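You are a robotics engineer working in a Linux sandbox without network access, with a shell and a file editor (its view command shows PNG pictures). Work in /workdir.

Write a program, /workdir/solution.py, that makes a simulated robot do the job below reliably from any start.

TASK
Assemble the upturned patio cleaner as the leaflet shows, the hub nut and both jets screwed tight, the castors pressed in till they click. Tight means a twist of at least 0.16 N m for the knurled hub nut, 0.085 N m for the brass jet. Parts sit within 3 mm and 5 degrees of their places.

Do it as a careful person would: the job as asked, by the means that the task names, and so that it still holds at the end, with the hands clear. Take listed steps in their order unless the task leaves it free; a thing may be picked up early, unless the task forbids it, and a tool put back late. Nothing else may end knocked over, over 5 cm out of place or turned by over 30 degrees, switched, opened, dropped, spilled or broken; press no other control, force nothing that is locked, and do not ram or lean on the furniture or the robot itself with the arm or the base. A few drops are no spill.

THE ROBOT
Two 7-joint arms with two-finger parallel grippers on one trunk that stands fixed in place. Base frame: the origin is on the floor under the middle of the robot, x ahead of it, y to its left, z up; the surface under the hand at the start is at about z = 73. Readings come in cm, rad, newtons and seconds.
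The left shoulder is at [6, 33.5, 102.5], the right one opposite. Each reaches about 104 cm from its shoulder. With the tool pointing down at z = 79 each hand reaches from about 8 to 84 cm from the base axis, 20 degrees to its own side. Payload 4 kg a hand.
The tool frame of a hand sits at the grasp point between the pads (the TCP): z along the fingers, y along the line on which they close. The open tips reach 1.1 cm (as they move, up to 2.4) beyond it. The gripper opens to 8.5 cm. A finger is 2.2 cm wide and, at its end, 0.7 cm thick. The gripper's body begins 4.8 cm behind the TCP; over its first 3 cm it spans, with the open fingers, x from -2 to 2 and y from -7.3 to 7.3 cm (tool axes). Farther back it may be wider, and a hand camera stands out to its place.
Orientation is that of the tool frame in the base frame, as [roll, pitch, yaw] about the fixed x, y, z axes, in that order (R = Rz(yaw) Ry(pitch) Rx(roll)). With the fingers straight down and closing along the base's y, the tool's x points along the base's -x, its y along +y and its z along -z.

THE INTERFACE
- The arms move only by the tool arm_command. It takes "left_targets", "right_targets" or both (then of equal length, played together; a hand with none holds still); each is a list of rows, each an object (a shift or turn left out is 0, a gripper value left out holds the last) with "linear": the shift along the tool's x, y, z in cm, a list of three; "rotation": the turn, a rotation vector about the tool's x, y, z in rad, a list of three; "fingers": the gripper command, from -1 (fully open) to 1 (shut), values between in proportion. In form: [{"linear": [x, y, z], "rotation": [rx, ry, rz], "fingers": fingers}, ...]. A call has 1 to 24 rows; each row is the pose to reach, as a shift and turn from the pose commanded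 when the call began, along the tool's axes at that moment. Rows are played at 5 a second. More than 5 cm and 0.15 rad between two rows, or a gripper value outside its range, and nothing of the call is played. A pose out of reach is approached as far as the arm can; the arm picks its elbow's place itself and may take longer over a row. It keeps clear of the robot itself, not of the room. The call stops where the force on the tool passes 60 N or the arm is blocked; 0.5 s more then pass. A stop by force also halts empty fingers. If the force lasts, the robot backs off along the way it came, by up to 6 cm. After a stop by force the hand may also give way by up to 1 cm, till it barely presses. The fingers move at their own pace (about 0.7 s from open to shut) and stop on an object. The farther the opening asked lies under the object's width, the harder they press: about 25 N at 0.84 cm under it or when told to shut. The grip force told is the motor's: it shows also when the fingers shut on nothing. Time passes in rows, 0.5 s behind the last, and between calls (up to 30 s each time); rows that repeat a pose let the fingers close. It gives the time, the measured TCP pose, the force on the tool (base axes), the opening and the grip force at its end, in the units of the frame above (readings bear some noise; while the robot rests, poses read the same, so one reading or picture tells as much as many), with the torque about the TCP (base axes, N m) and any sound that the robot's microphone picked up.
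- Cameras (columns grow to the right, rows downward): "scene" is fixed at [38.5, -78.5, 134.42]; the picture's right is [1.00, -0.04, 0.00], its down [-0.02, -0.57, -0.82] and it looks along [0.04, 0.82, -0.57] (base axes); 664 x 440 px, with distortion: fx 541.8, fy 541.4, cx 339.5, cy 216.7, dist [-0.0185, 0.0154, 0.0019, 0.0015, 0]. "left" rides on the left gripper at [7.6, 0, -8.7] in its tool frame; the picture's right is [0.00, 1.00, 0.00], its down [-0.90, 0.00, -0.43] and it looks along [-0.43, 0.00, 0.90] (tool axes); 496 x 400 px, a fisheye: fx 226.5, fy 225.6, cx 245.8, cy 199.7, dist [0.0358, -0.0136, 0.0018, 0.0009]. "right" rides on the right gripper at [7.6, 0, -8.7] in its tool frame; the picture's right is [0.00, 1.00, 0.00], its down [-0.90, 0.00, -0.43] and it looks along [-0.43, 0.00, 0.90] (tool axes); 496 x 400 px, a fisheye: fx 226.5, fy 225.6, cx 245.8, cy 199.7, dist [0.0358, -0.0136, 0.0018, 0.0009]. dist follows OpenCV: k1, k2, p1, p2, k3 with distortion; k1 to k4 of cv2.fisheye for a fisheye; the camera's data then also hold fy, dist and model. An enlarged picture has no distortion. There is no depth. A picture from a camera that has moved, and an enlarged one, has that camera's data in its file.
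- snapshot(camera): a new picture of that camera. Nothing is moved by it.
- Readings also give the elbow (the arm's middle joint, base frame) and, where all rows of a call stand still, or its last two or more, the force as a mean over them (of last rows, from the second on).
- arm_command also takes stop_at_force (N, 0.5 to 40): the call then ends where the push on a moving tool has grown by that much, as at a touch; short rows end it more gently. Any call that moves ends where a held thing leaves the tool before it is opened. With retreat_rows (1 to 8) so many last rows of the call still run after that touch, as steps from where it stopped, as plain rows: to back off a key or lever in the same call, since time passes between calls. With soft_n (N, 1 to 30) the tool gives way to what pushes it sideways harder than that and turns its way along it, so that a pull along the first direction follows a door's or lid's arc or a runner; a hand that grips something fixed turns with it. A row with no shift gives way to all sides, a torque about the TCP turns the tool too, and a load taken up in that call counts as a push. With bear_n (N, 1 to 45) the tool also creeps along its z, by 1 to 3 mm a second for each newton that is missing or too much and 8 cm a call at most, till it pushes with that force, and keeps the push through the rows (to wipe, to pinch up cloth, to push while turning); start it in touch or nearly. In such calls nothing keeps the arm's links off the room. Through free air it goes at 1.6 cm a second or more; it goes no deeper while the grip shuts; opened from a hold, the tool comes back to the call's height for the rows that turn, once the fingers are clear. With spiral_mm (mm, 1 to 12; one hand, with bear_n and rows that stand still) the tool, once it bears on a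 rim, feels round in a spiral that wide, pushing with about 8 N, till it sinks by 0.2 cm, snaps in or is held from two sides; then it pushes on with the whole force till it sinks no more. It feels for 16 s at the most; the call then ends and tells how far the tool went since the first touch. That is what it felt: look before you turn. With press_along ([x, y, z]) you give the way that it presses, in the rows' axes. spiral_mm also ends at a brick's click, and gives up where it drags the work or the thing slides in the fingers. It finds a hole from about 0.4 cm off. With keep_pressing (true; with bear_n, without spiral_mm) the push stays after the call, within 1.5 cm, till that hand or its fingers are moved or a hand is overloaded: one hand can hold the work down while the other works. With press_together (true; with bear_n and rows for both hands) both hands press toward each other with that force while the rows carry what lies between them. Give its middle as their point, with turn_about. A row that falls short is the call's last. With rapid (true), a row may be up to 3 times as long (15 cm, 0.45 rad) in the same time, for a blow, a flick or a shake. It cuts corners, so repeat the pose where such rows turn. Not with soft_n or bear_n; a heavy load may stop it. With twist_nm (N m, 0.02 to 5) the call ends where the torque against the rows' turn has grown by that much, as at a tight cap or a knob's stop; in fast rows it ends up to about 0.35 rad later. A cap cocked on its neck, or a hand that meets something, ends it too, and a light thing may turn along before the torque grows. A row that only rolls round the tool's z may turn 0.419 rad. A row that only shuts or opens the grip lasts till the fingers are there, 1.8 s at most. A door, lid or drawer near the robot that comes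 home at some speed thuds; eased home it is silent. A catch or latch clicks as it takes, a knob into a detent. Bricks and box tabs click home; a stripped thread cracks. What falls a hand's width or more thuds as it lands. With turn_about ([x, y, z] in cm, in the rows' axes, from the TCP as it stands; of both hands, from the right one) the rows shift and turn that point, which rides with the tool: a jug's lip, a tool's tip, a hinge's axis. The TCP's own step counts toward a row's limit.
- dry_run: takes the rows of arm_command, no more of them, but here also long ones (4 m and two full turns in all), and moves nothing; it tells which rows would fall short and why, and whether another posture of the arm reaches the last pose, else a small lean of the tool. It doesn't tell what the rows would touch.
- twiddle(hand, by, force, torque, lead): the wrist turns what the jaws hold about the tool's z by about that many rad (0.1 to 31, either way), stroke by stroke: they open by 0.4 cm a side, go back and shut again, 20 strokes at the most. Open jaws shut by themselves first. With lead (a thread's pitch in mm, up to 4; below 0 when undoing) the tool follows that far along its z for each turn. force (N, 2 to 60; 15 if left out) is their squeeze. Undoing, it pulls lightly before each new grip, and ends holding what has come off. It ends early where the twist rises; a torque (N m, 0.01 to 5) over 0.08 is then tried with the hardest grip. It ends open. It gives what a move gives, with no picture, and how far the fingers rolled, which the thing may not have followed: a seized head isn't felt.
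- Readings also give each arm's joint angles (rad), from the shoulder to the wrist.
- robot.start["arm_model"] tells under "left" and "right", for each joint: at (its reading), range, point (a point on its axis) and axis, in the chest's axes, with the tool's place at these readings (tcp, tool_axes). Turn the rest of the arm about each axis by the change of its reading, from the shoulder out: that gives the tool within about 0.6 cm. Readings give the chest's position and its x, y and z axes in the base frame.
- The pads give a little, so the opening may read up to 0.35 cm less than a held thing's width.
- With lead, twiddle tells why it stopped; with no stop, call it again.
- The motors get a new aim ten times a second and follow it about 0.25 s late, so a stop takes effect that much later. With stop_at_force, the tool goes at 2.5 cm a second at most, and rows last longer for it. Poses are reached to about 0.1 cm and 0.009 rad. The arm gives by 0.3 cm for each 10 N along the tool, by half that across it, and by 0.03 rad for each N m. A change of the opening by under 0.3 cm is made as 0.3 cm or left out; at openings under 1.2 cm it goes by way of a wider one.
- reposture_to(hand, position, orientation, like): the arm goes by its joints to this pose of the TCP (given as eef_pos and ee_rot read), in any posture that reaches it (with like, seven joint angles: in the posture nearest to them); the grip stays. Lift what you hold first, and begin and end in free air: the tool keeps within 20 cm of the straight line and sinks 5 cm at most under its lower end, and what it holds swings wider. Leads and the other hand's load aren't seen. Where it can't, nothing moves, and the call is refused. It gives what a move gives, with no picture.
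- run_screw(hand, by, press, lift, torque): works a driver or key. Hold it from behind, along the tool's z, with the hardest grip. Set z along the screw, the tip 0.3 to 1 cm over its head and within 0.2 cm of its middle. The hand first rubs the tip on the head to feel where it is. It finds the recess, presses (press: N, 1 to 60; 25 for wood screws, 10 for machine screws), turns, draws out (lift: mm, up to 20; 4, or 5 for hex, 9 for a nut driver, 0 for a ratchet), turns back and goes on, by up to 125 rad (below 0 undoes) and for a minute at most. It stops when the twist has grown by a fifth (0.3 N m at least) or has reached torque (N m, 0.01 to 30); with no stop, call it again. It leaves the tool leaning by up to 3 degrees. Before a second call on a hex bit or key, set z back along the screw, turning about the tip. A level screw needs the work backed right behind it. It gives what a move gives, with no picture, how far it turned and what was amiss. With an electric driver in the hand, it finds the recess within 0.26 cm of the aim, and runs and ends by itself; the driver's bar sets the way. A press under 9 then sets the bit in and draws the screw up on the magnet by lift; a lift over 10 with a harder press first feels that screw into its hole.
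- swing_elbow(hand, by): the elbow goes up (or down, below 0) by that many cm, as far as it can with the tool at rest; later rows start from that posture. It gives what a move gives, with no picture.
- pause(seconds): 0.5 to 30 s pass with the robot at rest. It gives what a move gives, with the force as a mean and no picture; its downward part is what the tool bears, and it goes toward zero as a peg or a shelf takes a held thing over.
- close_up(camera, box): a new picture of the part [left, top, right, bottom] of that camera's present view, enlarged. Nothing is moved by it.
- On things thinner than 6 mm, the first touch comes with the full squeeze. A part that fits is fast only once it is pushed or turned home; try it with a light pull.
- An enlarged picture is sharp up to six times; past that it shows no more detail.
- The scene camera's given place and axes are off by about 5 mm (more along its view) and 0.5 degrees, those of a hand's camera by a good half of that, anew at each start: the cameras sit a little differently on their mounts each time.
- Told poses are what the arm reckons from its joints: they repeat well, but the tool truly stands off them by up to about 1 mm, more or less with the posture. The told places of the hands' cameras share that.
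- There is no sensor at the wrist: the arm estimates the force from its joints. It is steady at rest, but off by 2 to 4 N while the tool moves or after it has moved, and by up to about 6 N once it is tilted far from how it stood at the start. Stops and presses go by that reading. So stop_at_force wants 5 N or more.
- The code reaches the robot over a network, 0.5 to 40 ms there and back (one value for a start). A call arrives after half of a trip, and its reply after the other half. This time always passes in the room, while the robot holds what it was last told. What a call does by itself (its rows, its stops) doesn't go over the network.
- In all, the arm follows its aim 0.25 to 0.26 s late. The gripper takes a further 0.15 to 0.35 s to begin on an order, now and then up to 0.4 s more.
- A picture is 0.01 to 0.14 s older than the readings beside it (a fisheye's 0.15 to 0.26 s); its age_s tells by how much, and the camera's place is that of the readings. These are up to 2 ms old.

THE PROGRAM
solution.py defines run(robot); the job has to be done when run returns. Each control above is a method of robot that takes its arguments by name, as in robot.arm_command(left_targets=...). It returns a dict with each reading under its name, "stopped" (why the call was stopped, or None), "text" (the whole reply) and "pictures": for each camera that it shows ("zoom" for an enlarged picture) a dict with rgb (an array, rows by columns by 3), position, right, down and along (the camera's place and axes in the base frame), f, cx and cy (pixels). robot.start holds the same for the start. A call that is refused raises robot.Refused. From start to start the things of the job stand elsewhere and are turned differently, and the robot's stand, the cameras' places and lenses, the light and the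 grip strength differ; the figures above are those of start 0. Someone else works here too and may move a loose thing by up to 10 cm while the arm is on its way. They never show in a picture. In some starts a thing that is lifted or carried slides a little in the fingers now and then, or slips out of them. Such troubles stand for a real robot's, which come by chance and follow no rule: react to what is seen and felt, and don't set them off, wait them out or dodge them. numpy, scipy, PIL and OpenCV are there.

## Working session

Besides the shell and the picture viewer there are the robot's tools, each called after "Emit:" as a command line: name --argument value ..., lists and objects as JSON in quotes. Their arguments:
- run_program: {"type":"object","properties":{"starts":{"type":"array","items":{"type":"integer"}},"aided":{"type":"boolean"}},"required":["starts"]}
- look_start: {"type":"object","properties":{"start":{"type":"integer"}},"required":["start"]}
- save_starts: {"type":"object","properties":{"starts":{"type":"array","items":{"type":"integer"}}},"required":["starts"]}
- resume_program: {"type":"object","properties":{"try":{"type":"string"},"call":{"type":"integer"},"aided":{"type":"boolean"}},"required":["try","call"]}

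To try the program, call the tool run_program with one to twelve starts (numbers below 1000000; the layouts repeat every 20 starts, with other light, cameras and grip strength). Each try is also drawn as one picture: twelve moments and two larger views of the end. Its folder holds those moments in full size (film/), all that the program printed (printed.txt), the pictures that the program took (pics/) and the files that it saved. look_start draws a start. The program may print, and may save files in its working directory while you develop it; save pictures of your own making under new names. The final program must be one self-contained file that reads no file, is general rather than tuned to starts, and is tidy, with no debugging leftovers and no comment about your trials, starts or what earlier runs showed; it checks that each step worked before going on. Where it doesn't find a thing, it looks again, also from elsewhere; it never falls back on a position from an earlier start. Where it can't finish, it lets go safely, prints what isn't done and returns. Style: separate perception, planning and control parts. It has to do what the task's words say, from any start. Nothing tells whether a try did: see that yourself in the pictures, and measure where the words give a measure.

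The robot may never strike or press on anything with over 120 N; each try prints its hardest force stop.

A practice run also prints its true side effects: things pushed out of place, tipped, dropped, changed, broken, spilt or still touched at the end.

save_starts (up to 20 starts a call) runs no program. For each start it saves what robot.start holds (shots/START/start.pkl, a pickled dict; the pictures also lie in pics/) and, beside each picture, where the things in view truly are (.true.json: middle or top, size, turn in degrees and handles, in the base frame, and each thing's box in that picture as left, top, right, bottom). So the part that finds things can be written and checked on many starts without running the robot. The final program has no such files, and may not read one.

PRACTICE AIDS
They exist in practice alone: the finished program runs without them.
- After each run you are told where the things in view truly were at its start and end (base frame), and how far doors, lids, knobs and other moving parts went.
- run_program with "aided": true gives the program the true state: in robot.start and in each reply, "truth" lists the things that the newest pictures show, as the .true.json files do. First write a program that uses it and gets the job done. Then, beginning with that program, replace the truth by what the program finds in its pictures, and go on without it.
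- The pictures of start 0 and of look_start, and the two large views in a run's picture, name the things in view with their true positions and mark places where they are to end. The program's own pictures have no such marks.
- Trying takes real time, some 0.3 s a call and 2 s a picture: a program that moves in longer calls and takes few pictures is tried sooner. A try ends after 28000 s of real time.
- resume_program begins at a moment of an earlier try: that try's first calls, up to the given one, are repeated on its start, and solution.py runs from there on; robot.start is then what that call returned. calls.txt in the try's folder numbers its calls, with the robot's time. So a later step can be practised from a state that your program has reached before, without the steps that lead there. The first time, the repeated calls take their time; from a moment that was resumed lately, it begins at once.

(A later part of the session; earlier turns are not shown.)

```bash
cd /workdir && cat src/i_task*
```

```text
# ======================================================================================
# The job
# ======================================================================================

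SURVEY_HEIGHT = 98.0
STATIONS = {"left": [(35, 31), (59, 31), (59, 11), (35, 11)], "right": [(35, -28), (59, -28), (59, -9), (35, -9)]}
SURVEY_SHIFTS = [(0, 0), (-3, 4), (-1, -4)]
SETBACKS_ALLOWED = 6


class Job:
    def __init__(self, robot):
        self.link = Link(robot)
        self.arms = [Arm(self.link, side) for side in STATIONS]
        self.bench = Bench()
        self.done = set()
        self.seen = set()
        self.searched = set()
        self.lost = set()
        self.touched_up = set()
        self.clicks_before = {}
        self.surveys = 0
        self.stale = True
        self.snug = False
        self.errand = None

    # Getting about

    def park(self, arm):
        if not arm.parked:
            self.cross(arm, pointing_down((32, arm.sign * 50, 104), math.pi))
            arm.parked = True

    def cross(self, arm, target):
        route = Planner(self.bench).route(arm, target)
        if route is None:
            raise Setback(f"the {arm.side} arm can't reach its pose", changed=False)
        arm.cross(*route, target)

    def lift(self, arm):
        """Rise until the hand and its load are above the deck and all on it."""
        arm.rise(TABLE + HOVER - apply(arm.pose, arm.bulk)[:, 2].min())

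    def travel(self, arm, target):
        """Go to a pose over the table, with the other arm out of the way."""
        for other in self.arms:
            if other is not arm:
                self.lift(other)
                self.park(other)
        self.errand = arm, target
        if math.hypot(*difference(arm.pose, target)[:2]) < 1.5 and angle_between(arm.pose, target) < 0.2:
            arm.reach(target)
            return
        self.lift(arm)
        spare = max(0.0, TABLE + HOVER - apply(target, arm.bulk)[:, 2].min())
        self.cross(arm, raised(target, spare))
        if spare > 0.3:
            arm.reach(target)

    # Looking

    def survey(self):
        """Look over the whole table, each time from other places."""
        offset = SURVEY_SHIFTS[self.surveys % len(SURVEY_SHIFTS)]
        self.surveys += 1
        wide, close = [], []
        for arm in sorted(self.arms, key=lambda arm: arm.parked):
            for station in STATIONS[arm.side]:
                below = np.r_[np.add(station, offset), TABLE]
                self.travel(arm, pointing_down((below[0] - EYE[0], below[1], SURVEY_HEIGHT), math.pi))
                if not arm.load:
                    arm.set_gap(OPEN)
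                    if arm.mount_match < 0.88:
                        arm.calibrate()
                wide.append(arm.look(below, 18.5))
                close += [arm.look(below + corner, 9.0) for corner in grid((-6.5, 6.5), (-5.5, 5.5), [0.0])]
                for view in wide[-1:] + close[-4:] if arm.load else ():
                    view.paint(view.clear, apply(arm.pose, arm.load.bulk), 0, 0.4)
        missing = [seat.kind for step in STEPS for seat in step if seat not in self.bench.fitted]
        for arm in self.arms:
            if arm.load:
                missing.remove(arm.load.kind)
        self.searched.clear()
        if not self.bench.update(wide, close, {kind: missing.count(kind) for kind in missing}):
            raise Setback("the deck isn't to be seen")
        self.stale = False

    def look_at_part(self, arm, part, afresh, reach=1.5):
        """Bring a loose part's pose up to date from where the hand is; afresh, all its poses are weighed anew."""
        kind = part.kind
        view = arm.look(part.middle, kind.radius + reach + 0.3)
        screens = [thing.screen for thing in self.bench.things if thing is not part and thing.away(part.middle) < 20]
        shown = in_sight(kind.shape.cloud[::20], part.pose, view, screens).mean()
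        if shown < 0.2:
            if afresh:
                raise Setback(f"the {kind.name} is hidden from the hand's camera", changed=False)
            return
        seen = settle(kind, part.pose, [view], screens, (0.2, 0.12, 0.07, 0.04, 0.025, 0.02))
        if shown < 0.5 and seen.score > 0.25:
            part.pose = seen.pose
            return
        if shown < 0.7 and seen.score < 0.45 and not afresh:
            return
        if afresh or seen.score < 0.6:
            tile = np.r_[part.middle[:2], self.bench.ground(part.middle)]
            poses = [*kind.rests, *kind.perches, *kind.falls]
            seen = likeliest(seen, *search(kind, poses, [view], [tile], reach, screens))
        tumbled = settle(kind, seen.pose, [view], screens, tumbled=True)
        if max(seen.score, tumbled.score) < 0.6:
            tumbled = likeliest(tumbled, find_tumbled(part, view, screens))
        if tumbled.score > max(0.55, seen.score + 0.05):
            seen = self.bench.surfaced(tumbled, view)
        if seen.score < 0.45 or self.bench.is_seated(seen) and not self.bench.is_seated(part):
            self.bench.mirages += [part] if part.score < 0.7 else []
            raise Setback(f"the {kind.name} isn't where it was seen")
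        part.pose, part.score = seen.pose, seen.score

    def look_in_hand(self, arm):
        held = arm.held
        seen = find_held(held.kind, held.pose, arm.pose, arm.look(held.middle, min(held.kind.radius + 1.0, 6.0)))
        if seen.score < 0.35:
            raise Setback(f"the {held.kind.name} can't be made out in the fingers", changed=False)
        arm.load.grasp.tool = inverse(seen.pose) @ arm.pose

    def look_at_seat(self, arm, seat, covered=False):
        """Bring the deck's pose up to date, as this arm sees it at a seat, covered or not; gives the close picture."""
        bench = self.bench
        screens = [arm.held.screen] if arm.load else []
        believed = bench.deck.pose, bench.bar_play
        wide = arm.look((bench.deck.pose + bench.home(seat))[:3, 3] / 2, 14.0)
        if not bench.follow_deck(wide, screens, doubtful=[seat] if seat.kind is JET else []):
            raise Setback("the deck isn't where it was seen")
        view = arm.look(bench.home(seat)[:3, 3] + UP, 3.8)
        screens.append((Shape(BOWL), bench.deck.pose))
        if seat in bench.fitted:
            screens.append(bench.part_on(seat).screen)
        place = bench.place(seat)[:3, 3]
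        for reach in (0.3, 1.0):
            pose, score = find_near(bench.assembly(seat), bench.deck.pose, place, view, screens, reach)
            if score > (0.35 if seat.kind is JET else 0.4):
                bench.deck.pose = shift(*apply(pose, place) - bench.home(seat)[:3, 3]) @ bench.deck.pose
                bench.vote_on_key(pose, view, screens)
                return view
            if covered and seat.kind is CASTOR:
                break
        if not covered:
            raise Setback(f"the {seat.kind.name}'s seat can't be made out")
        if arm.load:
            bench.deck.pose, bench.bar_play = believed
        return view

    def has_swung(self, arm, seat):
        """Look whether the bar has swung this seat away from under the held part."""
        bench = self.bench
        believed, home = (bench.deck.pose, bench.bar_play), bench.home(seat)
        bench.follow_deck(arm.look((bench.deck.pose + home)[:3, 3] / 2, 14.0), [arm.held.screen])
        angle = angle_between(bench.home(seat), home)
        bench.deck.pose, bench.bar_play = believed
        return angle > 0.045

    def inspect(self, arm, seat):
        """Look how the part stands on its seat, and note that; gives its height over its place."""
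        bench = self.bench
        view = self.look_at_seat(arm, seat, covered=True)
        screens = [(Shape(BOWL, *bench.assembly(seat).solids), bench.deck.pose)]
        seen = find_seated(seat, bench.home(seat), heading(bench.fitted.pop(seat)[:3, 0]), view, screens)
        if seen.score < 0.4:
            raise Missing(f"the {seat.kind.name} isn't on its seat")
        stance = inverse(bench.home(seat)) @ seen.pose
        highest = seat.slack + (0.6 if seat.twist else 0.35)
        if math.hypot(*stance[:2, 3]) > 0.35 or stance[2, 3] > highest or lean(stance) > 0.15:
            bench.loose.append(seen)
            raise Setback(f"the {seat.kind.name} doesn't sit right", changed=False)
        yaw = 0.0 if seat.kind is BAR else heading(stance[:3, 0])
        bench.fitted[seat] = shift(z=np.clip(stance[2, 3], 0, seat.slack)) @ turn(z=yaw)
        self.seen.add(seat)
        return stance[2, 3]

    def visit(self, seat):
        """Go and inspect a seat."""
        over = self.bench.home(seat)[:3, 3] + (seat.kind.radius if seat.kind is CASTOR else 0.0) * UP + 6.0 * UP
        arm, _ = self.come_over(seat, [pointing_down(over, index * math.pi / 6) for index in range(12)], 4.0)
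        arm.set_gap(4.0)
        self.inspect(arm, seat)

    def look_for_strays(self, seats):
        """Look whether a part stands on a seat unnoticed, if one is missing or was lost; tells whether so."""
        bench, kind = self.bench, seats[0].kind
        for seat in seats:
            if seat not in self.searched and (kind in self.lost or len(bench.loose_of(kind)) < len(seats)):
                self.searched.add(seat)
                self.seen.discard(seat)
                self.clicks_before.setdefault(seat, self.link.clicks)
                bench.fitted[seat] = np.eye(4)
                bench.loose = [part for part in bench.loose if not bench.is_seated(part)]
                with contextlib.suppress(Missing):
                    self.visit(seat)
                    for part in sorted(bench.loose_of(kind), key=lambda part: -part.score)[len(seats) - 1:]:
                        bench.loose.remove(part)
                    return True
        self.lost.discard(kind)
        return False

    # Handling

    def choose(self, seats):
        """A loose part for one of these seats, and the goals of its next move.

        Where no grasp has room to spare, snug grasps and slides toward the open are tried in turn.
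        """
        def transfers(snug):
            planners = [(Planner(self.bench, part, seats, snug), part) for part in parts]
            found = [(planner.transfer(self.arms, part, goals), goals) for planner, part in planners]
            for planner, part in planners:
                if not any(move and move.cost < 4.5 for move, _ in found):
                    found.append(planner.detour(self.arms, part, goals))
            return [option for option in found if option[0]]

        def slides():
            moves = (Planner(self.bench, part, seats).free(self.arms, part) for part in parts)
            return [(move, []) for move in moves if move]

        parts = self.bench.loose_of(seats[0].kind)
        if not parts:
            raise Setback(f"no {seats[0].kind.name} is to be seen")
        goals = seat_goals(self.bench, seats)
        options = transfers(False) or (slides() if self.snug else [])
        self.snug = not options
        options = options or transfers(True) or slides()
        if not options:
            raise Setback(f"there is no way to take the {seats[0].kind.name}")
        return min(options, key=lambda option: option[0].cost)

    def close_in(self, move, goals, seats):
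        """Bring the hand to just over a part, looking and planning anew on the way; gives the move."""
        arm, part = move.arm, move.part
        sliding = isinstance(move, Slide)
        stages = [HOVER] if sliding else [HOVER, CLOSE_LOOK]
        heights = list(stages)
        for attempt in range(6):
            aimed = part.pose @ move.grasp.tool
            self.travel(arm, raised(aimed, heights[0]))
            high = heights.pop(0) == HOVER
            arm.set_gap(OPEN if high else move.grasp.width + move.grasp.spare)
            from_hub = self.bench.deck.away(part.middle)
            if high and from_hub < DECK_WALL + 3.0:
                if not self.bench.follow_deck(arm.look(self.bench.deck.middle, 14.0), []) and from_hub < DECK_WALL:
                    raise Setback("the deck isn't where it was seen")
            self.look_at_part(arm, part, afresh=high)
            if attempt < 2 or not is_near(part.pose @ move.grasp.tool, aimed, 0.3, 0.1):
                planner = Planner(self.bench, part, seats, self.snug and not sliding)
                move = planner.free([arm], part) if sliding else planner.transfer([arm], part, goals)
            if move is None:
                raise Setback(f"the {part.kind.name} lies otherwise than planned for", changed=False)
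            tool = part.pose @ move.grasp.tool
            if not is_near(tool, aimed, 1.5, 0.2):
                heights = list(stages)
            if not heights:
                arm.set_gap(move.grasp.width + move.grasp.spare)
                arm.reach(raised(tool, 2.0))
                return move
        raise Setback(f"the {part.kind.name} doesn't look the same twice")

    def slide(self, move):
        """Move a part along the ground, and look how far it went."""
        arm, part = move.arm, move.part
        tool, start, length = part.pose @ move.grasp.tool, part.middle, np.linalg.norm(move.stroke)
        self.bench.vain_slides.append((part.kind, move.manner))
        if not arm.touch_down(raised(tool, 0.05), 0.3, 6.0):
            raise Setback(f"a finger met something at the {part.kind.name}")
        if move.manner == "press":
            arm.bear(8.0, 24, way=move.stroke)
        elif move.manner == "pinch":
            arm.line(shift(*move.approach) @ arm.pose, 0.2, touch=7.0)
            arm.set_gap(0.0)
            arm.line(shift(*move.stroke) @ raised(arm.pose, 0.05), 0.3, touch=7.0)
            arm.set_gap(arm.gap + move.grasp.spare)
        else:
            arm.line(shift(*move.approach + move.stroke) @ arm.pose, 0.2, touch=7.0)
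            arm.line(raised(tool, 0.1), 0.5)
        self.lift(arm)
        arm.set_gap(OPEN)
        part.pose, self.stale = shift(*move.stroke / 2) @ part.pose, True
        self.look_at_part(arm, part, afresh=True, reach=1.5 + length / 2)
        self.stale = False
        if np.linalg.norm(part.middle - start) > 0.3 * length:
            self.bench.vain_slides.pop()

    def pick(self, move):
        """Take a part from just over it."""
        arm, part = move.arm, move.part
        tool = part.pose @ move.grasp.tool
        if not arm.touch_down(tool, 0.4, 7.0):
            raise Setback(f"a finger met something at the {part.kind.name}")
        centred = arm.pose @ shift(y=(inverse(arm.pose) @ tool)[1, 3])
        grasp = dataclasses.replace(move.grasp, tool=inverse(part.pose) @ centred)
        arm.set_gap(0.0)
        if not -0.45 < arm.gap - grasp.width < 0.3:
            raise Setback(f"the fingers missed the {part.kind.name}")
        self.bench.loose.remove(part)
        arm.load = Load(part.kind, grasp, part.pose)
        self.lift(arm)

    def let_go(self, arm):
        """Open the fingers a little, and rise clear of the part."""
        arm.set_gap(arm.gap + 1.1)
        closing = arm.pose[:3, 1]
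        arm.line(shift(*4.0 * unit(UP - closing * closing[2])) @ arm.pose, 2.0)

    def lay_down(self, arm, goals):
        """Put the held part on the table, in one of these poses if it can be."""
        kind, grasp = arm.load.kind, arm.load.grasp
        goal, cost = Planner(self.bench).placing(arm, grasp, goals)
        pose, tool = (goal.pose, grasp.swung()) if np.isfinite(cost) else (arm.load.origin, grasp.tool)
        start, *way = descent(pose, tool, grasp.hinge)
        self.travel(arm, start)
        for waypoint in way:
            arm.reach(waypoint)
        if not arm.touch_down(raised(pose @ tool, -0.05), 0.2, 6.0) and distance(arm.pose, pose @ tool) > 1.0:
            raise Setback(f"something lies where the {kind.name} was to go")
        self.bench.loose.append(fallen(kind, pose))
        self.let_go(arm)

    def aim(self, arm, seats):
        """Carry the held part to just over a seat, looking at both on the way; gives the goal."""
        def best_goal():
            goal, cost = Planner(self.bench, seats=seats).placing(arm, arm.load.grasp, seat_goals(self.bench, seats))
            if not np.isfinite(cost):
                raise Setback(f"the {arm.load.kind.name} can't be fitted as it is held", changed=False)
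            return goal

        goal, near = best_goal(), False
        for _ in range(6):
            seats = [goal.seat]
            aimed = goal.pose @ arm.load.grasp.tool
            self.travel(arm, raised(aimed, goal.seat.entry + 2.0 if near else TABLE + HOVER - goal.pose[2, 3]))
            self.look_in_hand(arm)
            self.look_at_seat(arm, goal.seat, covered=near)
            goal = best_goal()
            tool = goal.pose @ arm.load.grasp.tool
            if near and is_near(tool, aimed, 0.4, 0.1):
                return goal
            near = is_near(tool, aimed, 1.5, 0.2)
        raise Setback(f"the {arm.load.kind.name} can't be lined up with its seat", changed=False)

    def insert(self, arm, seats):
        """Set the held part on one of the seats, as far as it goes without fastening, and let go."""
        def height():
            return arm.pose[2, 3] - home[2, 3] - seat.slack

        for attempts_left in (2, 1, 0):
            goal = self.aim(arm, seats)
            seat, home = goal.seat, goal.pose @ arm.load.grasp.tool
            self.clicks_before[seat] = self.link.clicks
            self.seen.discard(seat)
            self.searched.add(seat)
            arm.reach(raised(home, seat.entry + 0.35), 1.0)
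            arm.line(raised(home, seat.slack - 0.15), 0.1 if seat.twist else 0.25, touch=6.0)
            if not (attempts_left and seat.kind is JET and self.has_swung(arm, seat)):
                break
            arm.rise(2.5)
        if not seat.twist:
            for spiral in (None, 4.0, 4.0, 4.0):
                if height() > 0.3:
                    arm.bear(9.0, 3 if spiral else 14, spiral)
            if height() > 0.3:
                raise Setback(f"the {seat.kind.name} doesn't go onto its seat", changed=False)
            if seat.kind is not CASTOR:
                arm.bear(15.0, 8)
        self.bench.fitted[seat] = inverse(self.bench.home(seat)) @ arm.held.pose
        self.let_go(arm)
        return seat

    def come_over(self, seat, tools, gap, spare=0.0):
        """Bring a hand over a fitted part, above the cheapest of these tool poses; gives the arm and its index."""
        planner = Planner(self.bench, seats=[seat])
        costs = np.array([planner.costs(arm, tools, gap, spare, at_seat=True) + arm.parked for arm in self.arms])
        if not np.isfinite(costs.min()):
            raise Setback(f"no hand can get at the {seat.kind.name}", changed=False)
        side, index = np.unravel_index(costs.argmin(), costs.shape)
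        self.travel(self.arms[side], raised(tools[index], 5.0))
        return self.arms[side], index

    def screw(self, seat):
        """Screw a part down until its twist is reached."""
        bench, width = self.bench, seat.kind.grips[0].width
        height = (0.9 if seat.kind is JET else 0.4) + tip_depth(width)

        def tools():
            yaw = heading(bench.part_on(seat).pose[:3, 0])
            return [pointing_down(bench.home(seat)[:3, 3] + height * UP, yaw + side * math.pi / 3) for side in range(6)]

        for _ in range(6):
            arm, _ = self.come_over(seat, tools(), width, 1.2)
            self.inspect(arm, seat)
            tool = min(tools(), key=lambda tool: angle_between(tool, arm.pose))
            arm.set_gap(width + 1.2)
            arm.reach(raised(tool, 2.5))
            for _ in range(3):
                arm.reach(frame(tool[:3, 3], arm.pose), 0.5, touch=8.0)
                tight = arm.twiddle(7.0, seat.twist) and arm.twiddle(1.0, seat.twist)
                arm.set_gap(width + 1.2)
                if tight:
                    break
            arm.rise(5.0)
            if self.inspect(arm, seat) < 0.33 and tight:
                return
        raise Setback(f"the {seat.kind.name} doesn't screw down", changed=False)

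    def swivel(self, seat):
        """Turn a castor that stands in its socket, by its wheel's faces, till it trails as the leaflet shows."""
        bench, width = self.bench, 1.26

        def tool(yaw):
            pose = bench.part_on(seat).pose
            return pointing_down(pose[:3, 3] + (WHEEL[2, 3] + 0.7 + tip_depth(width)) * UP, heading(pose[:3, 0]) + yaw)

        def error():
            return wrap(trailing_yaw(bench.deck) - heading(bench.fitted[seat][:3, 0]))

        for _ in range(3):
            if abs(error()) < 0.05:
                return
            arm, side = self.come_over(seat, [tool(0.0), tool(math.pi)], width + 1.2)
            self.inspect(arm, seat)
            start, sweep = tool(side * math.pi), error()
            room = arm.kinematics.limits[6] - arm.joints[6]
            sweep = np.clip(sweep, 0.15 - room[1], -0.15 - room[0])
            arm.set_gap(width + 1.2)
            arm.reach(raised(start, 1.5))
            arm.reach(start, 0.5, touch=8.0)
            arm.set_gap(width - 0.3)
            for _ in range(2):
                arm.line(arm.pose @ turn(z=-sweep / 2), touch=15.0)
            bench.fitted[seat] = bench.fitted[seat] @ turn(z=sweep)
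            self.let_go(arm)
            self.inspect(arm, seat)

    def press(self, seat):
        """Press a castor's wheel with the shut fingers until it clicks."""
        def tool(yaw):
            top = apply(self.bench.part_on(seat).pose, (-0.6, 0, WHEEL[2, 3] + 1.5))
            return pointing_down(top + tip_depth(0.0) * UP, yaw)

        angles = np.arange(12) * math.pi / 6
        arm, index = self.come_over(seat, [raised(tool(yaw), 0.2) for yaw in angles], 0.0)
        arm.set_gap(4.0)
        self.inspect(arm, seat)
        for force in (30.0, 37.0, 44.0):
            arm.set_gap(0.0)
            arm.reach(raised(tool(angles[index]), 0.6), 1.0)
            arm.line(raised(tool(angles[index]), -0.3), 0.15, touch=6.0)
            arm.bear(force, 16)
            arm.reach(raised(tool(angles[index]), 5.0), touch=None)
            arm.set_gap(4.0)
            if self.inspect(arm, seat) < 0.25 and self.link.clicks > self.clicks_before[seat]:
                return
        raise Setback("the castor doesn't click", changed=False)

    def centre_bar(self, seat):
        """Shut the fingers on the bar's tube where it should be, which takes up its play on the key."""
        bench = self.bench

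        def tools():
            middle = bench.deck.pose @ seat.place
            return [pointing_down(apply(middle, (x, 0, 0.1 + tip_depth(1.0))), heading(middle[:3, 0]) + yaw)
                    for x in (-5.0, 5.0) for yaw in (0.0, math.pi)]

        for _ in range(2):
            if abs(bench.bar_play) < 0.025:
                return
            arm, index = self.come_over(seat, [raised(tool, 1.5) for tool in tools()], 3.2)
            arm.set_gap(3.2)
            self.look_at_seat(arm, seat, covered=True)
            arm.reach(raised(tools()[index], 2.5))
            arm.reach(tools()[index], 0.5, touch=8.0)
            arm.set_gap(0.9)
            self.let_go(arm)
            self.lift(arm)
            self.look_at_seat(arm, seat, covered=True)

    # The steps

    def once(self, touch_up, seat):
        """Make one attempt at something that the job can do without."""
        if seat not in self.touched_up:
            self.touched_up.add(seat)
            touch_up(seat)

    def advance(self, step):
        """Do the next piece of work on one of the leaflet's steps."""
        started = [seat for seat in step if seat in self.bench.fitted and seat not in self.done]
        if not started:
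            seats = [seat for seat in step if seat not in self.done]
            if self.look_for_strays(seats):
                return
            move, goals = self.choose(seats)
            move = self.close_in(move, goals, seats)
            if isinstance(move, Slide):
                self.slide(move)
                return
            self.pick(move)
            if move.goal.seat is None:
                self.lay_down(move.arm, goals)
                return
            started = [self.insert(move.arm, seats)]
            self.inspect(move.arm, started[0])
        seat = started[0]
        if seat not in self.seen:
            self.visit(seat)
        if seat.twist:
            self.screw(seat)
            if seat.kind is JET and self.done.union([seat]).issuperset(step):
                self.once(self.centre_bar, STEPS[2][0])
        elif seat.kind is CASTOR:
            self.once(self.swivel, seat)
            self.press(seat)
        self.done.add(seat)
        print(f"Fitted: {seat.kind.name}")

    def raise_hands(self):
        """Let go of what a hand has no hold on, and rise clear of the table."""
        for arm in self.arms:
            if not arm.load and arm.pose[2, 3] < TABLE + HOVER and arm.gap > 0.5:
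                arm.set_gap(arm.gap + 0.6)
            self.lift(arm)

    def empty_hands(self):
        for arm in self.arms:
            if arm.load:
                planner, part = Planner(self.bench), Thing(arm.load.kind, arm.load.origin)
                goals = [Goal(pose, cost=2.0 * rank) for rank, poses in enumerate(resting_poses(part))
                         for places in planner.free_places(part.kind, poses, part.middle) for pose in places]
                self.lay_down(arm, goals or [Goal(part.pose)])

    def work(self):
        """Take the steps in their order, recovering from setbacks while there is hope."""
        upset = False
        for step in STEPS:
            setbacks, allowed = [], SETBACKS_ALLOWED + 2 * len(step)
            for _ in range(8 * len(step) + 2 * allowed):
                if self.done.issuperset(step) or len(setbacks) > allowed:
                    break
                try:
                    with errors_as_setbacks():
                        if upset:
                            self.raise_hands()
                        if self.stale:
                            self.survey()
                        self.empty_hands()
                        upset, self.errand = False, None
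                        self.advance(step)
                except Setback as setback:
                    print(f"Setback: {setback}")
                    if self.errand:
                        self.errand[0].mishaps.append(self.errand[1])
                    repeats = len(list(itertools.takewhile(str(setback).__eq__, reversed(setbacks))))
                    self.stale |= setback.changed or repeats % 2 == 1
                    setbacks, upset = [*setbacks, str(setback)], True
                    if isinstance(setback, Slip):
                        self.lost.add(step[0].kind)
            if not self.done.issuperset(step):
                return

    def finish(self):
        """Leave the hands empty and clear, and tell what isn't done."""
        for tidy in (self.raise_hands, self.empty_hands, self.raise_hands,
                     *(functools.partial(self.park, arm) for arm in self.arms)):
            try:
                with errors_as_setbacks():
                    tidy()
            except Setback as setback:
                print(f"Setback: {setback}")
        missing = [seat.kind.name for step in STEPS for seat in step if seat not in self.done]
        print(f"Not done: {', '.join(missing)}" if missing else "The patio cleaner is assembled.")


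def run(robot):
    job = Job(robot)
    try:
        job.work()
    finally:
        job.finish()
```

```bash
cd /workdir && cat src/h_control.py && cat src/f_kinematics.py
```

```text
# ======================================================================================
# Control
# ======================================================================================

class Setback(Exception):
    """A step didn't go as planned. If the bench may have changed, it has to be looked over again."""

    def __init__(self, reason, changed=True):
        super().__init__(reason)
        self.changed = changed


class Refusal(Setback):
    """The robot refused a call, and nothing moved."""


class Slip(Setback):
    """A part left the fingers."""


class Missing(Setback):
    """A seat is empty."""


@contextlib.contextmanager
def errors_as_setbacks():
    """Treat a picture or plan that the arithmetic can't cope with like any other setback."""
    try:
        yield
    except (ArithmeticError, LookupError, ValueError, cv2.error) as error:
        raise Setback(f"no sense could be made of what was seen ({error!r})") from error


class Link:
    """The robot's controls, its newest readings and the clicks heard."""

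    def __init__(self, robot):
        self.robot = robot
        self.readings = robot.start
        self.still = False
        self.clicks = 0

    def call(self, control, **arguments):
        try:
            reply = getattr(self.robot, control)(**arguments)
        except self.robot.Refused as refusal:
            raise Refusal(f"{control} was refused: {refusal}", changed=False) from refusal
        if control != "close_up":
            self.readings, self.still = reply, control == "pause"
        self.clicks += any("heard" in line and ("snap" in line or "click" in line)
                           for line in reply["text"].splitlines())
        return reply


@dataclasses.dataclass(eq=False)
class Load:
    kind: Kind
    grasp: Grasp
    origin: np.ndarray

    @property
    def bulk(self):
        """Points on it in the tool's frame, wherever it may swing to."""
        shares = (0.0,) if self.grasp.hinge is None else span(0, 1, 0.25)
        return np.vstack([apply(inverse(self.grasp.swung(share)), self.kind.shape.cloud[::7]) for share in shares])


class Arm:
    """One arm with its gripper and camera."""

    def __init__(self, link, side):
        start = link.readings
        self.link, self.side, self.sign = link, side, 1 if side == "left" else -1
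        chest = frame(start["chest position"], Rotation.from_matrix(np.transpose(start["chest axes"])).as_matrix())
        self.kinematics = Kinematics(start["arm_model"][side], chest)
        self.lens = start["pictures"][side]
        self.camera = inverse(self.pose) @ camera_pose(self.lens)
        self.gains = white_balance(self.lens["rgb"])
        self.mount, self.mount_match = np.eye(4), 0.0
        self.load = None
        self.parked = False
        self.mishaps = []

    def reading(self, name):
        return self.link.readings[f"{self.side}_{name}"]

    @property
    def pose(self):
        return frame(self.reading("eef_pos"), Rotation.from_euler("xyz", self.reading("ee_rot")).as_matrix())

    @property
    def joints(self):
        return np.array(self.reading("joint angles"))

    @property
    def gap(self):
        return self.reading("finger_gap")

    @property
    def held(self):
        """The part in the fingers, where it is believed to be."""
        return Thing(self.load.kind, self.pose @ inverse(self.load.grasp.tool))

    @property
    def bulk(self):
        """Points on the hand and its load, in the tool's frame."""
        return np.vstack([hand_points(round(self.gap, 1)), *([self.load.bulk] if self.load else [])])

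    def move(self, control, **arguments):
        """Make a call that moves this arm, and notice if its load is gone."""
        reply = self.link.call(control, **arguments)
        self.parked = False
        if self.load and self.gap < self.load.grasp.width - 0.7:
            name, self.load = self.load.kind.name, None
            raise Slip(f"the {name} left the fingers")
        return reply

    def play(self, rows, **options):
        return self.move("arm_command", **{f"{self.side}_targets": rows}, **options)

    def line(self, target, step=2.5, touch=None):
        """Go straight to a pose; tells whether a touch of that many newtons, or anything else, stopped it."""
        options = {"stop_at_force": touch} if touch else {}
        for _ in range(8):
            way = inverse(self.pose) @ target
            linear, spin = way[:3, 3], rotation_vector(way)
            count = max(1, math.ceil(max(np.linalg.norm(linear) / step, np.linalg.norm(spin) / 0.12)))
            rows = [{"linear": (linear * share).tolist(), "rotation": (spin * share).tolist()}
                    for share in np.arange(1, min(count, 23) + 1) / count]
            if self.play(rows + rows[-1:], **options)["stopped"]:
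                return True
            if count <= 23:
                break
        return False

    def reach(self, target, step=2.5, touch=12.0):
        """Go straight to a pose through what should be free air."""
        for _ in range(2):
            if self.line(target, step, touch):
                raise Setback(f"the {self.side} hand was stopped: {self.link.readings['stopped']}")
            if distance(self.pose, target) < 0.25:
                break
        if distance(self.pose, target) > 0.6:
            raise Setback(f"the {self.side} hand fell short", changed=False)

    def touch_down(self, target, step, touch):
        """Feel the way to a pose; tells whether it was nearly reached. A stop has to repeat to be believed."""
        for _ in range(2):
            if not self.line(target, step, touch):
                return True
            if distance(self.pose, target) < 0.35:
                self.line(raised(self.pose, 0.1))
                return True
        return False

    def rise(self, height):
        if height > 0.05:
            self.line(raised(self.pose, height), 2.0)

    def cross(self, rises, postures, target):
        """Follow a planned route: up, through the postures, and down to the pose."""
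        self.rise(rises[0])
        poses = [*self.kinematics.forward(postures)[0][:-1], raised(target, rises[1])]
        for pose, joints in zip(poses, postures):
            self.reposture(pose, joints)
        if rises[1] > 0:
            self.reach(target)

    def reposture(self, pose, joints, splits=2):
        """Go to a pose by the joints, in shorter steps if the robot finds no way."""
        try:
            reply = self.move("reposture_to", hand=self.side, position=pose[:3, 3].tolist(), like=joints.tolist(),
                              orientation=Rotation.from_matrix(pose[:3, :3]).as_euler("xyz").tolist())
        except Refusal:
            if not splits:
                raise
            half_way = (self.joints + joints) / 2
            self.reposture(self.kinematics.forward(half_way[None])[0][0], half_way, splits - 1)
            self.reposture(pose, joints, splits - 1)
            return
        if reply["stopped"]:
            raise Setback(f"the {self.side} arm was stopped: {reply['stopped']}")

    def set_gap(self, gap):
        if gap > self.gap + 0.3:
            self.load = None
        if abs(gap - self.gap) > 0.2:
            self.play([{"fingers": float(np.clip(1 - 2 * gap / OPEN, -1, 1))}] * 2)

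    def bear(self, force, rows, spiral=None, way=(0.0, 0.0, 0.0)):
        """Push straight down with this force while going a level way, or after feeling round for a hole."""
        options = {"spiral_mm": spiral} if spiral else {}
        shares = np.clip(np.linspace(-0.25, 1.1, rows), 0, 1)
        return self.play([{"linear": (share * self.pose[:3, :3].T @ way).tolist()} for share in shares], bear_n=force,
                         press_along=(-self.pose[2, :3]).tolist(), **options)

    def twiddle(self, angle, twist):
        """Screw what is between the fingers by up to this angle; tells whether the twist was reached."""
        self.load = None
        reply = self.move("twiddle", hand=self.side, by=angle, torque=twist, lead=math.copysign(THREAD_LEAD_MM, angle))
        return "rose to the torque" in (reply["stopped"] or "")

    def look(self, point, radius):
        """An enlarged picture of what lies within a radius of a point."""
        if not self.link.still:
            self.link.call("pause", seconds=0.5)
        local = apply(inverse(self.pose @ self.camera @ self.mount), point)
        middle = (self.lens["cx"], self.lens["cy"]) + self.lens["f"] * unit(local[:2]) * math.acos(unit(local)[2])
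        size = np.array(self.lens["rgb"].shape[1::-1])
        half = np.clip(self.lens["f"] * math.atan2(radius, np.linalg.norm(local)), 30.0, size.min() / 2 - 1)
        middle = np.clip(middle, half, size - half)
        box = [int(value) for value in (*(middle - half), *(middle + half))]
        picture = self.link.call("close_up", camera=self.side, box=box)["pictures"]["zoom"]
        return View(picture, self.mount, [apply(self.pose, corners) for corners in hand_corners(self.gap)], self.gains)

    def calibrate(self):
        """Find how the camera sits on the hand from pictures of the open fingers."""
        views = [self.look(apply(self.pose, (0, side * 4.6, 0.3)), 2.6) for side in (-1, 1)]
        for view in views:
            view.pose = view.pose @ inverse(self.mount)
            view.clear[3:-3, 3:-3] = 1
        mount, score = find_mount(views, self.pose)
        if score > self.mount_match:
            self.mount, self.mount_match = mount, score


# ======================================================================================
# Planning
# ======================================================================================

class Kinematics:
    """One arm's joints. All methods work on many postures at once."""

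    def __init__(self, model, chest):
        self.at = np.array(model["at"])
        self.limits = np.array(model["range"])
        self.points = apply(chest, model["point"])
        self.axes = unit(np.array(model["axis"])) @ chest[:3, :3].T
        self.tool = chest @ frame(model["tcp"], Rotation.from_matrix(np.transpose(model["tool_axes"])).as_matrix())
        self.easy = np.array([0.0, 0.6, -0.45, 1.6, 0.3, 1.1, 0.0])

    def forward(self, joints):
        """The tool's poses, and a point on each joint's axis with that axis."""
        count = len(joints)
        axes, origin = np.tile(np.eye(3), (count, 1, 1)), np.zeros((count, 3))
        points, directions = np.empty((count, 7, 3)), np.empty((count, 7, 3))
        for joint, (point, axis) in enumerate(zip(self.points, self.axes)):
            points[:, joint], directions[:, joint] = axes @ point + origin, axes @ axis
            angle = (joints[:, joint] - self.at[joint])[:, None, None]
            cross = np.cross(np.eye(3), axis)
            axes = axes @ (np.eye(3) + np.sin(angle) * cross + (1 - np.cos(angle)) * (cross @ cross))
            origin = points[:, joint] - axes @ point
        poses = np.tile(np.eye(4), (count, 1, 1))
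        poses[:, :3, :3], poses[:, :3, 3] = axes @ self.tool[:3, :3], axes @ self.tool[:3, 3] + origin
        return poses, points, directions

    def margin(self, joints):
        """How far the joint nearest its end is from it."""
        return np.minimum(joints - self.limits[:, 0], self.limits[:, 1] - joints).min(-1)

    def solve(self, targets, start=None):
        """Postures for these poses, and the joints' margins (below 0 where out of reach).

        With a start they are the postures nearest to it, else easy ones with the elbow up.
        """
        targets = np.asarray(targets)
        joints = np.tile(self.easy, (len(targets), 1)) if start is None else start + np.zeros((len(targets), 1))
        rounds = 36 if start is None else 10
        for remaining in range(rounds, 0, -1):
            poses, points, axes = self.forward(joints)
            error = np.c_[(targets[:, :3, 3] - poses[:, :3, 3]) / 30,
                          Rotation.from_matrix(targets[:, :3, :3] @ poses[:, :3, :3].transpose(0, 2, 1)).as_rotvec()]
            slopes = np.concatenate([np.cross(axes, poses[:, None, :3, 3] - points) / 30, axes], 2)
            drift = np.zeros_like(joints)
            if start is None:
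                drift[:, 6] = (error[:, 3:] * axes[:, 6]).sum(1)
                if remaining > 4:
                    squeeze = (np.maximum(self.limits[:, 0] + 0.5 - joints, 0)
                               - np.maximum(joints - self.limits[:, 1] + 0.5, 0))
                    drift += 0.9 * squeeze + (self.easy - joints) * (0, 0.1, 0.2, 0, 0.05, 0, 0)
            remainder = error - np.einsum("nj,njk->nk", drift, slopes)
            gram = slopes.transpose(0, 2, 1) @ slopes + 1e-3 * np.eye(6)
            step = drift + (slopes @ np.linalg.solve(gram, remainder[..., None]))[..., 0]
            joints[:, :6] += step[:, :6] / np.maximum(1, abs(step[:, :6]).max(1, keepdims=True) / 0.35)
            joints[:, 6] += step[:, 6]
            if start is None:
                joints[:, 6] = wrap(joints[:, 6])
        return joints, np.where(np.linalg.norm(error, axis=1) < 0.01, self.margin(joints), -1.0)
```

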